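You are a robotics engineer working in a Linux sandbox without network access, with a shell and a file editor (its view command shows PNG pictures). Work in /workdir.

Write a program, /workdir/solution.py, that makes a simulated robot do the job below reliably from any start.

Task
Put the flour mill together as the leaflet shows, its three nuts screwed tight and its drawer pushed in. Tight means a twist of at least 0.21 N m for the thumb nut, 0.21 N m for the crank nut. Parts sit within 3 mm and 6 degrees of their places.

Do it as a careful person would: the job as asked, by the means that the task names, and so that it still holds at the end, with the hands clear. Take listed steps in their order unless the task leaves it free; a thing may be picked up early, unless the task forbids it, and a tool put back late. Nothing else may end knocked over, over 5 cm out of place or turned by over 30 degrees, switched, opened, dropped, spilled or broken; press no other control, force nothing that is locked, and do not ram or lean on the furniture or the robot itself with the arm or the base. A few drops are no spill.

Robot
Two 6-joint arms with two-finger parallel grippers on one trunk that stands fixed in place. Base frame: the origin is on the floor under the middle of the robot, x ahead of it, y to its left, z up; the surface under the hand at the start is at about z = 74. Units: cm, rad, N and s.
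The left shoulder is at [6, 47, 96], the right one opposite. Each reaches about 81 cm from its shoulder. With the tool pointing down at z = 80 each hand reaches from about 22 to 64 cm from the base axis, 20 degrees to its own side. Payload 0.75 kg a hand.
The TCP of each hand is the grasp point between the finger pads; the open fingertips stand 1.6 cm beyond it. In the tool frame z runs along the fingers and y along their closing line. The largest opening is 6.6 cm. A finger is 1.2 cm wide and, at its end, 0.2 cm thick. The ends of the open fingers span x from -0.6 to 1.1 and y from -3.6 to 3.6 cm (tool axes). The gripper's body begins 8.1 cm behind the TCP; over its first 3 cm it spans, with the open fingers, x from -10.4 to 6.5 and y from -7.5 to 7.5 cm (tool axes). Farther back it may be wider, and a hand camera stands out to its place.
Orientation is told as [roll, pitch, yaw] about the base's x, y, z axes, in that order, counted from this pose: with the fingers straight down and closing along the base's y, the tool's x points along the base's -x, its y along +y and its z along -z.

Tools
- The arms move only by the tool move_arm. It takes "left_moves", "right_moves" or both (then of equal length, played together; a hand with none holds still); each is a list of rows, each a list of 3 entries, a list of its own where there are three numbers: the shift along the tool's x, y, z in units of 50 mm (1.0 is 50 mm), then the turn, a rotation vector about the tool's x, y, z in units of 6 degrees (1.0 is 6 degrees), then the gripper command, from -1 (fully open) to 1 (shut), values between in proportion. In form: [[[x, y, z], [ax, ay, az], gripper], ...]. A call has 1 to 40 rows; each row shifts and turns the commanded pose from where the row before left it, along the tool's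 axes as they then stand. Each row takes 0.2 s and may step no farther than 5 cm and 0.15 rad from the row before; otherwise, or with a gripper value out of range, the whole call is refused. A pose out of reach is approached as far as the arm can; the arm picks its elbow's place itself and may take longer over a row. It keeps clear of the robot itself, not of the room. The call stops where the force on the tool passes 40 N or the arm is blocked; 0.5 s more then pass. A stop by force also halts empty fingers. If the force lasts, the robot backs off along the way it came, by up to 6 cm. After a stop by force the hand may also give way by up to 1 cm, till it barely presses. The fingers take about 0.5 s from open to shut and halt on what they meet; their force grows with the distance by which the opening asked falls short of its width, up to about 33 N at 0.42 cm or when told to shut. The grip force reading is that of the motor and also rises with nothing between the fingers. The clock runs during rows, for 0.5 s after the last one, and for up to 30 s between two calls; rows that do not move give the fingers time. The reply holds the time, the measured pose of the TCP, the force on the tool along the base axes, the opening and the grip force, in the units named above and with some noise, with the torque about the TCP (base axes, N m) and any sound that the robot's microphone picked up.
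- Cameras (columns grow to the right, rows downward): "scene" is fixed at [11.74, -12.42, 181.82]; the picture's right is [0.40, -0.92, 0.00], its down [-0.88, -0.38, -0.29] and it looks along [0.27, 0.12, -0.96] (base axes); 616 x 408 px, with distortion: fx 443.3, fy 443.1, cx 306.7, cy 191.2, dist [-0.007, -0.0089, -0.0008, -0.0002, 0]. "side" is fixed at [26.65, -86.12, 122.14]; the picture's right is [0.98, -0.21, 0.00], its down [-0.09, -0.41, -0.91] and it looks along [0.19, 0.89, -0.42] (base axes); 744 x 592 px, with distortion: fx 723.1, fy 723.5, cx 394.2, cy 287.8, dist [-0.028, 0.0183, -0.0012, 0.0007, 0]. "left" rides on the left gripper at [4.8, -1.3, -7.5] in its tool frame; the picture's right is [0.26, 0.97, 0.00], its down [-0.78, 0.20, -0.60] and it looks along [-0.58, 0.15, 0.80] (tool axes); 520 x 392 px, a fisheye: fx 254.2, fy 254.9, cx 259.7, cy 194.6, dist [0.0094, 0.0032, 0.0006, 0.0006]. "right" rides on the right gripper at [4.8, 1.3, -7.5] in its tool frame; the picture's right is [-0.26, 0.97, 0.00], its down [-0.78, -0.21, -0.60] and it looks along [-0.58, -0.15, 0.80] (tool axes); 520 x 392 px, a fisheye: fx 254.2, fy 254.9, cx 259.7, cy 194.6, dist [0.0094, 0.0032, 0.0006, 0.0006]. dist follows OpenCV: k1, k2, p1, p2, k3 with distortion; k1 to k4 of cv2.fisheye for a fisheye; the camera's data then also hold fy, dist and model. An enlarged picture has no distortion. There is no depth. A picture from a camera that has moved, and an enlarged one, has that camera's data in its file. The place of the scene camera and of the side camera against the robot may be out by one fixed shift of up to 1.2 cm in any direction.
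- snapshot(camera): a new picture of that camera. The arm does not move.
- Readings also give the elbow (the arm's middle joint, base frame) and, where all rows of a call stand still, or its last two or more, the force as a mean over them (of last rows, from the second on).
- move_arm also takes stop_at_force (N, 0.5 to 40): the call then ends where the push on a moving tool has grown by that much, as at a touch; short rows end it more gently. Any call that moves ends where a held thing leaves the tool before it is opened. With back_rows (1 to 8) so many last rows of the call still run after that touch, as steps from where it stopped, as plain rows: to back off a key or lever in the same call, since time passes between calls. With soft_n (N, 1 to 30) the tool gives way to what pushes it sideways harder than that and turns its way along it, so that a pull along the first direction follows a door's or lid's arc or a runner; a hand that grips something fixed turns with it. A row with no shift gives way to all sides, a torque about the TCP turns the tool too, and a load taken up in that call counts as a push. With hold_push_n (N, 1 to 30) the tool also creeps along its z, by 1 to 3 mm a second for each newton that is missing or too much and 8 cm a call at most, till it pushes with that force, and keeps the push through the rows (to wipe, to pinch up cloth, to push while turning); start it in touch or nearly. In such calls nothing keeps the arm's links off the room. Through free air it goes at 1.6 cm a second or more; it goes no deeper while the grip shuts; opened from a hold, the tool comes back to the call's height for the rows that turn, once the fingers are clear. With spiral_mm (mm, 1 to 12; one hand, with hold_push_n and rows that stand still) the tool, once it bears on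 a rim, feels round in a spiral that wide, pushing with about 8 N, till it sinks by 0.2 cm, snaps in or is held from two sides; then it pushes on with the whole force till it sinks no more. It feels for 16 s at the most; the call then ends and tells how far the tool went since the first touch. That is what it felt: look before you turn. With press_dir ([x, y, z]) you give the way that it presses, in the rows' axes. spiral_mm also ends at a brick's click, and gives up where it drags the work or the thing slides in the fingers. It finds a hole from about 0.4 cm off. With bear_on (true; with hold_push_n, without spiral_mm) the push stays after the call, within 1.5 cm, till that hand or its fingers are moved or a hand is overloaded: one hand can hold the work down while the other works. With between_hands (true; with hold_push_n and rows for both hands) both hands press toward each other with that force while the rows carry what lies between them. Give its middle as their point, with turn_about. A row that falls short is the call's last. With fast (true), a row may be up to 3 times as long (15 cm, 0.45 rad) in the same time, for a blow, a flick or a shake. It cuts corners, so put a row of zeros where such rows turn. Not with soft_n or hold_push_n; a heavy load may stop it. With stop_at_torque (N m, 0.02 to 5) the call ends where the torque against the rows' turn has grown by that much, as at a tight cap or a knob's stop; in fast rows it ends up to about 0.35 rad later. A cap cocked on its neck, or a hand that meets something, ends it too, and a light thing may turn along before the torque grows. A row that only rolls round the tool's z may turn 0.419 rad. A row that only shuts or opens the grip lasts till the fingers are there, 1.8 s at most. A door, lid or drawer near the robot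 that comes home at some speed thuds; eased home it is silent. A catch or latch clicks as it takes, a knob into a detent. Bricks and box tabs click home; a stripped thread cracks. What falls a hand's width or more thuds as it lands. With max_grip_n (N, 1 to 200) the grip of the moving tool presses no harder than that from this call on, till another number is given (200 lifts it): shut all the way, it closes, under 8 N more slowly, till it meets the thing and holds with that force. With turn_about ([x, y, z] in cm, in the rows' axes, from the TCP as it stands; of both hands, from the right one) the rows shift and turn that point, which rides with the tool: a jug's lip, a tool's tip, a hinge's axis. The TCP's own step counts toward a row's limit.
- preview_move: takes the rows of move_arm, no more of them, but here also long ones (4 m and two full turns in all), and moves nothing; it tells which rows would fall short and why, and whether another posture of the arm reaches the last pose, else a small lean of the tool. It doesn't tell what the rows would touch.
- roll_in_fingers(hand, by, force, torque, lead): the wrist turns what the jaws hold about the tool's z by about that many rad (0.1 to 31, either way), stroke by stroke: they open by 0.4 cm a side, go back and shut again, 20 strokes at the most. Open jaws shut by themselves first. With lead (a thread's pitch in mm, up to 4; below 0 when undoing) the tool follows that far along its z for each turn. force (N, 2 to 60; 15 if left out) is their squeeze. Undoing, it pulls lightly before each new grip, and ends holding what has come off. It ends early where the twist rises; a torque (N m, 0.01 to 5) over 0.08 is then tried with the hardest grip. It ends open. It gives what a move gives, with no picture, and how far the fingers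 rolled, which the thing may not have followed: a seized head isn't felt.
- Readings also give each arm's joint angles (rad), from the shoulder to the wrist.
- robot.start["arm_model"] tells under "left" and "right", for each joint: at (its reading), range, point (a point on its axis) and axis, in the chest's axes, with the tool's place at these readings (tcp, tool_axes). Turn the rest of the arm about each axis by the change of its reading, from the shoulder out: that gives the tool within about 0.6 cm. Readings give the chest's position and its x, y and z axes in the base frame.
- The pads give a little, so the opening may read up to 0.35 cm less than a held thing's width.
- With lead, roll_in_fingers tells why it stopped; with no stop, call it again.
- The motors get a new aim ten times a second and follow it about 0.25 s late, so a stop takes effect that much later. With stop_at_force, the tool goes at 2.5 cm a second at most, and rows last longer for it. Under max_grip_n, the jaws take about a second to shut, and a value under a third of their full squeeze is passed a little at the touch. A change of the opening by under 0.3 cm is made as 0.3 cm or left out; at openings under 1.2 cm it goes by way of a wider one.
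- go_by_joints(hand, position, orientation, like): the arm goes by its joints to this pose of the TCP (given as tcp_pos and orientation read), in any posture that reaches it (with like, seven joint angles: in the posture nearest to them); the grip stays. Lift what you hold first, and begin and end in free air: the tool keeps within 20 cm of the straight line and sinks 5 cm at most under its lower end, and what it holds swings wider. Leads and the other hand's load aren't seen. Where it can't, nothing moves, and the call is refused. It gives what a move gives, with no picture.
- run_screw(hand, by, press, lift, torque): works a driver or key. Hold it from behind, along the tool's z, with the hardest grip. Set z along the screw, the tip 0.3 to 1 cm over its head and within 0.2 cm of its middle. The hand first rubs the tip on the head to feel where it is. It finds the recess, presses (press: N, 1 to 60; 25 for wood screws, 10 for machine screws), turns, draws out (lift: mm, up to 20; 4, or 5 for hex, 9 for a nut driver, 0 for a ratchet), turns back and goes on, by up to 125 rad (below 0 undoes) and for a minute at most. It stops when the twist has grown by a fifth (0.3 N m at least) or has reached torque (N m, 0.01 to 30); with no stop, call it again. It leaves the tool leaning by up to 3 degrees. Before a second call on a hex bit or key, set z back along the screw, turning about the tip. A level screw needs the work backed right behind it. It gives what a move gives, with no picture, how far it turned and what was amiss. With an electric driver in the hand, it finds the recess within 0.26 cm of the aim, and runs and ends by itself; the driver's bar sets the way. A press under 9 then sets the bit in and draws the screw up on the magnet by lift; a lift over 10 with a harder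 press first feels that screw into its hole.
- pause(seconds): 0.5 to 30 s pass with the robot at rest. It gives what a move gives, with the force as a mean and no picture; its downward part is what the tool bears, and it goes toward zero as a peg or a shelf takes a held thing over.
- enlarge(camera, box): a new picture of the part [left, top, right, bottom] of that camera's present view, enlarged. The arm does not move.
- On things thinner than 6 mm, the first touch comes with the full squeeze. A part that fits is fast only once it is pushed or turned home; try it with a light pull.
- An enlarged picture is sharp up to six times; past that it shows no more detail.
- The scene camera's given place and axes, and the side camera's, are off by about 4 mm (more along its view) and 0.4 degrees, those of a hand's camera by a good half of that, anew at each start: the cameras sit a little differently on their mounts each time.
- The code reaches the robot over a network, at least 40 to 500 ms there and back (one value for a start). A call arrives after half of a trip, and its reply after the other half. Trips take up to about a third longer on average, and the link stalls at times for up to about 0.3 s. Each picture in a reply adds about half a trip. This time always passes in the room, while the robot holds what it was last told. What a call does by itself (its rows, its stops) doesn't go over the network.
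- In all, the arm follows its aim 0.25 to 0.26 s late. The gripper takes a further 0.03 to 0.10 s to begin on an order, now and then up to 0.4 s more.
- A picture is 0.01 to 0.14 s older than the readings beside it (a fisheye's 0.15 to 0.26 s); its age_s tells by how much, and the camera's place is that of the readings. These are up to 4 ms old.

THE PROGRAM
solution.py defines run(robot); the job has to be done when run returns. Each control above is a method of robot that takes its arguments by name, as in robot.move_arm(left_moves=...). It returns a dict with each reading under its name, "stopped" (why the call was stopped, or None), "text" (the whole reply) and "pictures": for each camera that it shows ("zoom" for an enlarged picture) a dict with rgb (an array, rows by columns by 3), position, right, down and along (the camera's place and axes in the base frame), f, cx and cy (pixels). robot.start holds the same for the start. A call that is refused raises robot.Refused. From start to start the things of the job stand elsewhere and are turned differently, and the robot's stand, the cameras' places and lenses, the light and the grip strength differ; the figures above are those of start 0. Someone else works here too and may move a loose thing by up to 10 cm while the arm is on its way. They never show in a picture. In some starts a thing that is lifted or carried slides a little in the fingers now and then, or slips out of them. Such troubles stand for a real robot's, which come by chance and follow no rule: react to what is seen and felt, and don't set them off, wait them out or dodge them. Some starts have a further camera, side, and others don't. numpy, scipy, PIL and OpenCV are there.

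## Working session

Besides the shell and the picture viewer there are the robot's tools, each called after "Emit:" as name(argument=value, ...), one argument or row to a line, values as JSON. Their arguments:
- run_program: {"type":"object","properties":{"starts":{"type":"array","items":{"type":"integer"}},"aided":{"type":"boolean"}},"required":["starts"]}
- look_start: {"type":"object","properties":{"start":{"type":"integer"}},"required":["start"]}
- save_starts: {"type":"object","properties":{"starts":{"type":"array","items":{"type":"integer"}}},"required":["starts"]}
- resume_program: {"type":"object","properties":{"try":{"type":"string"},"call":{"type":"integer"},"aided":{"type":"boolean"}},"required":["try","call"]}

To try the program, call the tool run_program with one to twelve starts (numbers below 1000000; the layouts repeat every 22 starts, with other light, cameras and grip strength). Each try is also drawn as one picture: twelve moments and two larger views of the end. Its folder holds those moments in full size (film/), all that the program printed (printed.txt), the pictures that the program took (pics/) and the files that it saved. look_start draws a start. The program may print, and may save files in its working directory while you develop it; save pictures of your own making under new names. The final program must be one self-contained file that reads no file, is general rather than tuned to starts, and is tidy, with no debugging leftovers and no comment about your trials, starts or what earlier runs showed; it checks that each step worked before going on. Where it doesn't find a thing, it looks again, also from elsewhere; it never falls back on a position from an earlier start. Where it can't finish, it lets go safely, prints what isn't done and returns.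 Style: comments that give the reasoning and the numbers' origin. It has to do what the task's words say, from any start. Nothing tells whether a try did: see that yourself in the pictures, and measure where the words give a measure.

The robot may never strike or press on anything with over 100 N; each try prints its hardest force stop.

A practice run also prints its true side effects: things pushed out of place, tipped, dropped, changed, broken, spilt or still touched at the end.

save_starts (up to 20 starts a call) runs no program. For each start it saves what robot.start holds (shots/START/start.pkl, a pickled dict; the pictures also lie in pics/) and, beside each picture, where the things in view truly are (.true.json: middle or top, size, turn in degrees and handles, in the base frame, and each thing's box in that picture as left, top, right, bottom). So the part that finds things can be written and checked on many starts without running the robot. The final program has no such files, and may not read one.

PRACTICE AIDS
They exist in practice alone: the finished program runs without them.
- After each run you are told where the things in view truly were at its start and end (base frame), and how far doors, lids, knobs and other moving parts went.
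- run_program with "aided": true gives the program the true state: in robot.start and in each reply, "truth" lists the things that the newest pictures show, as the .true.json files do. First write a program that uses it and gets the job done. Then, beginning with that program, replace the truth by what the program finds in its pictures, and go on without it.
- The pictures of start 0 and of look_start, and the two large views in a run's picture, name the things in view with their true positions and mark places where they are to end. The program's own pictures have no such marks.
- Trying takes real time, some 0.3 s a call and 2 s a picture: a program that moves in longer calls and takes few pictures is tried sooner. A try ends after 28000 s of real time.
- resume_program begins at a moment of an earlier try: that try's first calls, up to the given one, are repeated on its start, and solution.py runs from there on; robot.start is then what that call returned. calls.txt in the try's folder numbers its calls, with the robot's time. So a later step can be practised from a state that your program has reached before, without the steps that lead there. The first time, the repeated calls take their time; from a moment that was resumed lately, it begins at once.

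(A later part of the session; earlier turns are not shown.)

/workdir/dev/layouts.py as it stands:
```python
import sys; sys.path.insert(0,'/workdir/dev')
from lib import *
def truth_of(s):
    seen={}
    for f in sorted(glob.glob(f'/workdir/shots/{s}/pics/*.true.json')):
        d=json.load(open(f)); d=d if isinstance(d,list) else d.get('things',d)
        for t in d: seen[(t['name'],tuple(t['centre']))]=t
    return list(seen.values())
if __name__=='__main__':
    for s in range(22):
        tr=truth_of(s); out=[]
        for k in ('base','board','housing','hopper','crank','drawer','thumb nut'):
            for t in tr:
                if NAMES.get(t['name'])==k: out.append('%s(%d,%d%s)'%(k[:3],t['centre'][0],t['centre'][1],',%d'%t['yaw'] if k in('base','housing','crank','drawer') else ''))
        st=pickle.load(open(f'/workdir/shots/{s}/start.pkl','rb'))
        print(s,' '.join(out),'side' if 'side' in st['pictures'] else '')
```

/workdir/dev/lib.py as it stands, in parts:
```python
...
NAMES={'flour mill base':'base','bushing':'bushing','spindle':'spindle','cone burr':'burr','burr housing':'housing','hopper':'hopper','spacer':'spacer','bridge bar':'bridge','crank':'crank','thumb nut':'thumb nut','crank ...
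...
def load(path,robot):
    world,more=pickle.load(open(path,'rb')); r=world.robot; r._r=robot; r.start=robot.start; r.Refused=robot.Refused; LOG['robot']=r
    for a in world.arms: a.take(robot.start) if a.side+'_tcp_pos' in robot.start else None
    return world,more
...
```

```bash
cd /workdir; cat src/20_mesh.py | sed -n 1,109p; for r in 008_start21 009_start21; do echo == $r; head -c 1800 runs/$r/solution.py; done
```

```text
# ---------------------------------------------------------------------------
# Meshes: what a thing hides, and which of its edges a camera can see
# ---------------------------------------------------------------------------

def circle(radius, x=0.0, y=0.0, n=32):
    """A polygon with the circle's mean radius, so that its outline has no bias."""
    a = np.arange(n) * 2 * math.pi / n
    radius = radius * (1 + math.pi ** 2 / (3 * n * n))
    return np.c_[x + radius * np.cos(a), y + radius * np.sin(a)]


def rectangle(width, depth, corner=0.0, x=0.0, y=0.0):
    points = []
    for k, (sx, sy) in enumerate(((1, 1), (-1, 1), (-1, -1), (1, -1))):
        for a in (k + np.linspace(0, 1, 5 if corner else 1)) * math.pi / 2:
            points.append((x + sx * (width / 2 - corner) + corner * math.cos(a),
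                           y + sy * (depth / 2 - corner) + corner * math.sin(a)))
    return np.array(points)


def at_height(outline, z):
    return np.c_[outline, np.full(len(outline), float(z))]


class Mesh:
    """Triangles, and edges with the normals of the two faces that meet there."""

    def __init__(self):
        self.triangles = np.zeros((0, 3, 3))
        self.edges = np.zeros((0, 4, 3))   # start, end, normal, normal
        self.crease = np.zeros(0, bool)    # shows also where it is not part of the outline

    def _add_edges(self, a, b, n0, n1, crease):
        keep = np.linalg.norm(a - b, axis=-1) > 1e-6
        self.edges = np.concatenate([self.edges, np.stack([a, b, n0, n1], -2)[keep]])
        self.crease = np.concatenate([self.crease, np.broadcast_to(crease, keep.shape)[keep]])

    def loft(self, rings, place=None, creases=True, edges=True):
        """A skin over counter-clockwise rings, listed from the underside up and over the top."""
        P = np.array(rings, float)
        if place is not None:
            P = apply(place, P)
        Q = np.roll(P, -1, 1)
        normal = unit(np.cross(Q[1:] - P[:-1], P[1:] - Q[:-1]))
        new = np.concatenate([np.stack([P[:-1], Q[:-1], Q[1:]], 2).reshape(-1, 3, 3),
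                              np.stack([P[:-1], Q[1:], P[1:]], 2).reshape(-1, 3, 3)])
        area = np.linalg.norm(np.cross(new[:, 1] - new[:, 0], new[:, 2] - new[:, 0]), axis=1)
        self.triangles = np.concatenate([self.triangles, new[area > 1e-8]])
        if edges:
            for a, b, n0, n1 in ((P[1:-1], Q[1:-1], normal[:-1], normal[1:]),
                                 (P[:-1], P[1:], np.roll(normal, 1, 1), normal)):
                sharp = (n0 * n1).sum(-1) < math.cos(32 * DEG)
                self._add_edges(a, b, n0, n1, sharp & creases)
        return self

    def lathe(self, profile, x=0.0, y=0.0, n=32, **how):
        """A turned part from its (radius, height) profile."""
        return self.loft([at_height(circle(r, x, y, n), z) for r, z in profile], **how)

    def prism(self, outline, low, high, bevel=0.0, **how):
        middle = outline.mean(0) + 0 * outline
        levels = [(outline, low), (outline, high)]
        if bevel:
            along = unit(np.roll(outline, -1, 0) - np.roll(outline, 1, 0))
            inner = outline - bevel * np.c_[along[:, 1], -along[:, 0]]
            levels = [(inner, low), (outline, low + bevel), (outline, high - bevel), (inner, high)]
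        return self.loft([at_height(*level) for level in [(middle, low)] + levels + [(middle, high)]], **how)

    def lines(self, starts, ends, normal):
        """Edges that lie in a face with this normal."""
        normal = np.tile(np.asarray(normal, float), (len(starts), 1))
        self._add_edges(np.asarray(starts, float), np.asarray(ends, float), normal, normal, True)
        return self

    def mark(self, outline, z):
        """The rim of a hole in a face that looks up."""
        rim = at_height(outline, z)
        return self.lines(rim, np.roll(rim, -1, 0), UP)

    def hull(self, points):
        """A convex lump that only hides things."""
        points = np.asarray(points, float)
        shell = ConvexHull(points)
        new = points[shell.simplices]
        inward = (np.cross(new[:, 1] - new[:, 0], new[:, 2] - new[:, 0]) * shell.equations[:, :3]).sum(1) < 0
        new[inward] = new[inward][:, ::-1]
        self.triangles = np.concatenate([self.triangles, new])
        return self

    def middle(self):
        return (self.triangles.min((0, 1)) + self.triangles.max((0, 1))) / 2

    def radius(self):
        return float(np.linalg.norm(self.triangles - self.middle, axis=-1).max())

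    def cloud(self, spacing=0.6):
        """Points all over the surface, about this far apart."""
        points = []
        for a, b, c in self.triangles:
            n, m = (int(norm(side) / spacing * 1.5) + 2 for side in (b - a, c - a))
            u, v = (g.ravel() for g in np.meshgrid(np.linspace(0, 1, n), np.linspace(0, 1, m)))
            inside = u + v <= 1.001
            points.append(a + np.outer(u[inside], b - a) + np.outer(v[inside], c - a))
        points = np.concatenate(points)
        return points[np.unique(np.round(points / spacing), axis=0, return_index=True)[1]]

== 008_start21
import sys; sys.path.insert(0,'/workdir/dev')
from kin0 import *
def run(robot):
    log=[]; R=Arm(robot,'right',log); L=Arm(robot,'left',log); out={}
    def base(): 
        return [(t['centre'],t['yaw'],t['tilt']) for t in robot.snapshot(camera='scene')['truth'] if 'base' in t['name']]
    L.joints(tool([30,45,108],az=0))
    R.g=1
    R.go(tool([44,-22,104],az=75,tilt=35))
    R.go(tool([46,-22,80.5],az=75,tilt=35),still=2); print(R.T[:3,3],R.F,base())
    for i in range(14):
        r=R.by([0,1,0],still=2); print(R.T[:3,3],R.F,r['stopped'],base())
    R.by([0,-4,3]); R.by([0,-4,15])
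== 009_start21
import sys; sys.path.insert(0,'/workdir/dev')
from kin0 import *
def run(robot):
    log=[]; R=Arm(robot,'right',log); L=Arm(robot,'left',log); out={}
    def base(): 
        return [(t['centre'],t['yaw'],t['tilt']) for t in robot.snapshot(camera='scene')['truth'] if 'base' in t['name']]
    L.joints(tool([30,45,108],az=0))
    R.g=1
    R.go(tool([42,-22,104],az=75,tilt=35))
    R.go(tool([43.5,-22,80.5],az=75,tilt=35),still=2); print(R.T[:3,3],R.F,base())
    for i in range(6):
        r=R.by([-0.3,3,0],still=2,step=0.7); print(R.T[:3,3],R.F,r['stopped'],base())
    R.by([2,-6,0]); R.by([0,-4,3]); R.by([0,-4,15])
```

```bash
cd /workdir; python3 - <<'E'
import cv2,numpy as np
ims=[cv2.resize(cv2.imread(f'shots/{s}/pics/000_scene.png'),(462,306),interpolation=cv2.INTER_AREA) for s in (2,5,10,11,14,16,19,23,27,31,35,38)]
cv2.imwrite('pics/m.png',np.vstack([np.hstack(ims[i:i+3]) for i in range(0,12,3)]))
E
```

```text
(no output)
```

View /workdir/pics/m.png

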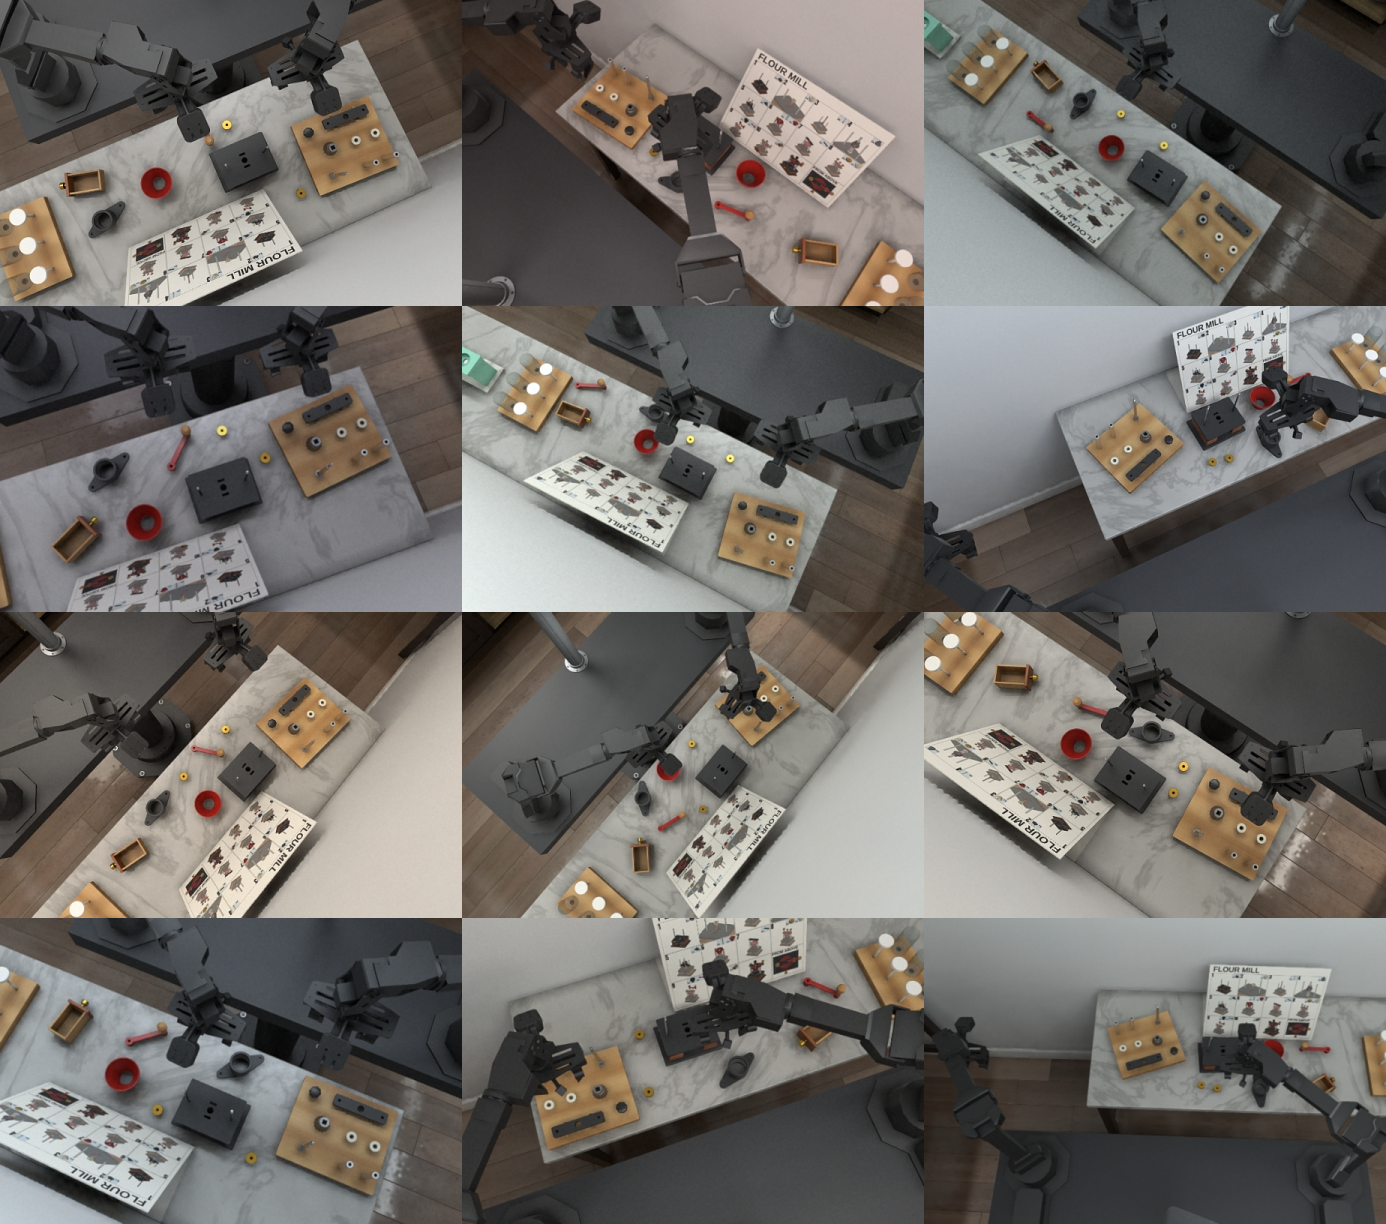

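```bash
cd /workdir; cat runs/031_start0/solution.py | tail -32; grep -v '   fit' runs/031_start0/printed.txt | cut -c1-220 | tail -24; python3 - <<'E'
import sys; sys.path.insert(0,'dev')
from layouts import *
for s in (0,2,10):
    for t in truth_of(s):
        if t['name'] not in NAMES or NAMES[t['name']] in('base','board'): print(s,{k:v for k,v in t.items() if k not in('box',)})
E
```

```text
import sys; sys.path.insert(0,'/workdir/dev')
from rig import *
def run(robot):
    w,more=load('/workdir/runs/028_start0/state/0394_bushing.pkl',robot)
    try:
        a,th,seat=nut_on(w,'thumb nut',0,-5.6,17.36,1.64,0.6,w.arms[:1]); b=w.base
        th.reset(b,flat(-5.6,0,th.local[2,3]),sigmas((.03,.03,.05),(.3,.3,.1)))
        sw=best_swing(w,a,th,b.pose@raised(seat,0.3)); print('swing',sw[0],sw[2]/DEG,sw[3]/DEG)
        s=Spanner(w,a,th,seat,sw)
        travel(w,a,backed(s.hand_at(s.first),2.5)); a.follow(a.line(s.hand_at(s.first),0.6))
        for k in range(30):
            if k%2==0:
                th.loosen(sigmas((0,0,.05),0)); b.loosen(sigmas((.03,.03,0),(0,0,.3))); p=w.close_up(a.side,th,border=1.5)
                if not w.see(p,th): raise Trouble('lost')
                w.see(p,get(w,'bridge')); print('h',s.height)
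                if s.height<0.12: break
            a.grip(0); s.swing(s.last,-0.2,False); print(k,'gap',a.gap,'twist %.2f'%s.twist(),'lag',(a.aim-a.q)*1000,a.reply[a.side+'_moment']); th.local=raised(th.local,-0.1*(s.first-s.last)/2/math.pi)
            if s.twist()>0.25: raise Trouble('twist')
            a.grip(4.2); s.swing(s.first)
        show_truth(w,th,b); save(w,'nearly',s=s)
    except Trouble as t:
        print('TROUBLE',t); save(w,'trouble')
2 gap 2.71 twist -0.01 lag [  7.96  -4.37 -15.44  -6.29   6.73  10.96] [-0.05, -0.09, 0.06]
3 gap 2.51 twist -0.10 lag [  8.03  -8.07 -10.1   -3.96   3.21   6.16] [-0.01, -0.27, 0.08]
h 0.5308027305543419
4 gap 2.51 twist -0.07 lag [  5.93  -7.31 -11.1   -2.58   2.14   1.21] [0.07, -0.26, 0.07]
5 gap 2.51 twist -0.12 lag [  6.56   1.78 -27.83  -1.38  16.66   2.36] [-0.01, -0.27, 0.06]
h 0.4556276354519646
6 gap 2.51 twist -0.07 lag [ 8.1  -9.19 -7.31 -5.31  2.52  2.22] [-0.01, -0.27, 0.1]
7 gap 2.51 twist -0.08 lag [  7.46  -1.08 -23.45  -4.46  14.29   1.03] [0.02, -0.26, 0.08]
h 0.37532500745858854
8 gap 2.51 twist -0.14 lag [  8.82  -5.72 -13.4   -7.79   6.93   2.73] [-0.05, -0.26, 0.04]
9 gap 2.51 twist -0.01 lag [  8.74  -6.01 -14.04  -6.43   7.35   6.48] [-0.13, -0.16, 0.13]
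h 0.2970251028094495
10 gap 2.51 twist -0.04 lag [  6.46  -2.82 -18.37  -0.89   9.74  -2.07] [0.01, -0.22, 0.1]
11 gap 2.51 twist -0.02 lag [  6.73   3.23 -30.3    0.38  19.17  -3.41] [0.07, -0.22, 0.1]
h 0.21535482661680305
12 gap 2.51 twist -0.08 lag [  6.13  -1.51 -22.59  -5.8   12.66   0.63] [0.04, -0.27, 0.08]
13 gap 2.51 twist -0.07 lag [  6.7    5.99 -36.08  -1.65  23.28  -2.36] [0.0, -0.17, 0.04]
h 0.13774643857348323
14 gap 2.51 twist -0.00 lag [  5.63   0.61 -29.2    3.06  16.99  -5.77] [0.03, -0.19, 0.11]
15 gap 2.51 twist -0.09 lag [  6.31  -4.28 -17.39  -2.42   8.38  -0.23] [0.01, -0.25, 0.07]
h 0.054115871823249506
   truth thumb nut [46.8, 3.6, 92.2] yaw -1.0 tilt 0 | belief [46.95  3.59 92.16] yaw -93.4 tilt 0.6
   truth base [46.5, -2.0, 83.5] yaw -92.0 tilt 0 | belief [46.69 -2.06 83.5 ] yaw -93.4 tilt 0.1
== saved 513 nearly clock 707.9
0 {'name': 'flour mill base', 'centre': [46.5, -2.0, 83.5], 'size': [17.0, 12.4, 19.0], 'yaw': -92.0, 'tilt': 0, 'foot_top_z': [74.0, 93.0]}
0 {'name': 'mill parts board', 'centre': [45.9, 30.1, 76.0], 'size': [25.0, 22.0, 4.0], 'yaw': -93.0, 'tilt': 0, 'foot_top_z': [74.0, 78.0]}
2 {'name': 'flour mill base', 'centre': [45.9, -8.0, 83.5], 'size': [17.0, 12.4, 19.0], 'yaw': -90.0, 'tilt': 0, 'foot_top_z': [74.0, 93.0]}
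2 {'name': 'mill parts board', 'centre': [53.2, 21.0, 76.0], 'size': [25.0, 22.0, 4.0], 'yaw': -92.0, 'tilt': 0, 'foot_top_z': [74.0, 78.0]}
10 {'name': 'flour mill base', 'centre': [47.0, -4.9, 83.5], 'size': [17.0, 12.4, 19.0], 'yaw': 93.0, 'tilt': 0, 'foot_top_z': [74.0, 93.0]}
```

```bash
cd /workdir; python3 - <<'E'
import json,glob
names={}
for f in glob.glob('shots/*/pics/*.true.json'):
    d=json.load(open(f)); d=d if isinstance(d,list) else d.get('things',d)
    for t in d: names.setdefault(t['name'],t)
print(list(names))
E
grep -h -o -E '[a-z ]*(pusher|leaflet|board)[a-z ]* middle [^;]*' runs/*/printed.txt | sort | uniq | head; python3 - <<'E'
import cv2,numpy as np
a=cv2.imread('/workdir/shots/14/pics/000_side.png'); b=cv2.imread('/workdir/shots/2/pics/000_side.png')
h=min(a.shape[0],b.shape[0]); cv2.imwrite('/workdir/pics/m.png',np.hstack([a[:h],b[:h]])[:, :1400])
E
```

```text
['flour mill base', 'flour drawer', 'bushing', 'spindle', 'cone burr', 'burr housing', 'hopper', 'spacer', 'bridge bar', 'crank', 'thumb nut', 'crank nut', 'mill parts board', 'flour mill leaflet']
```

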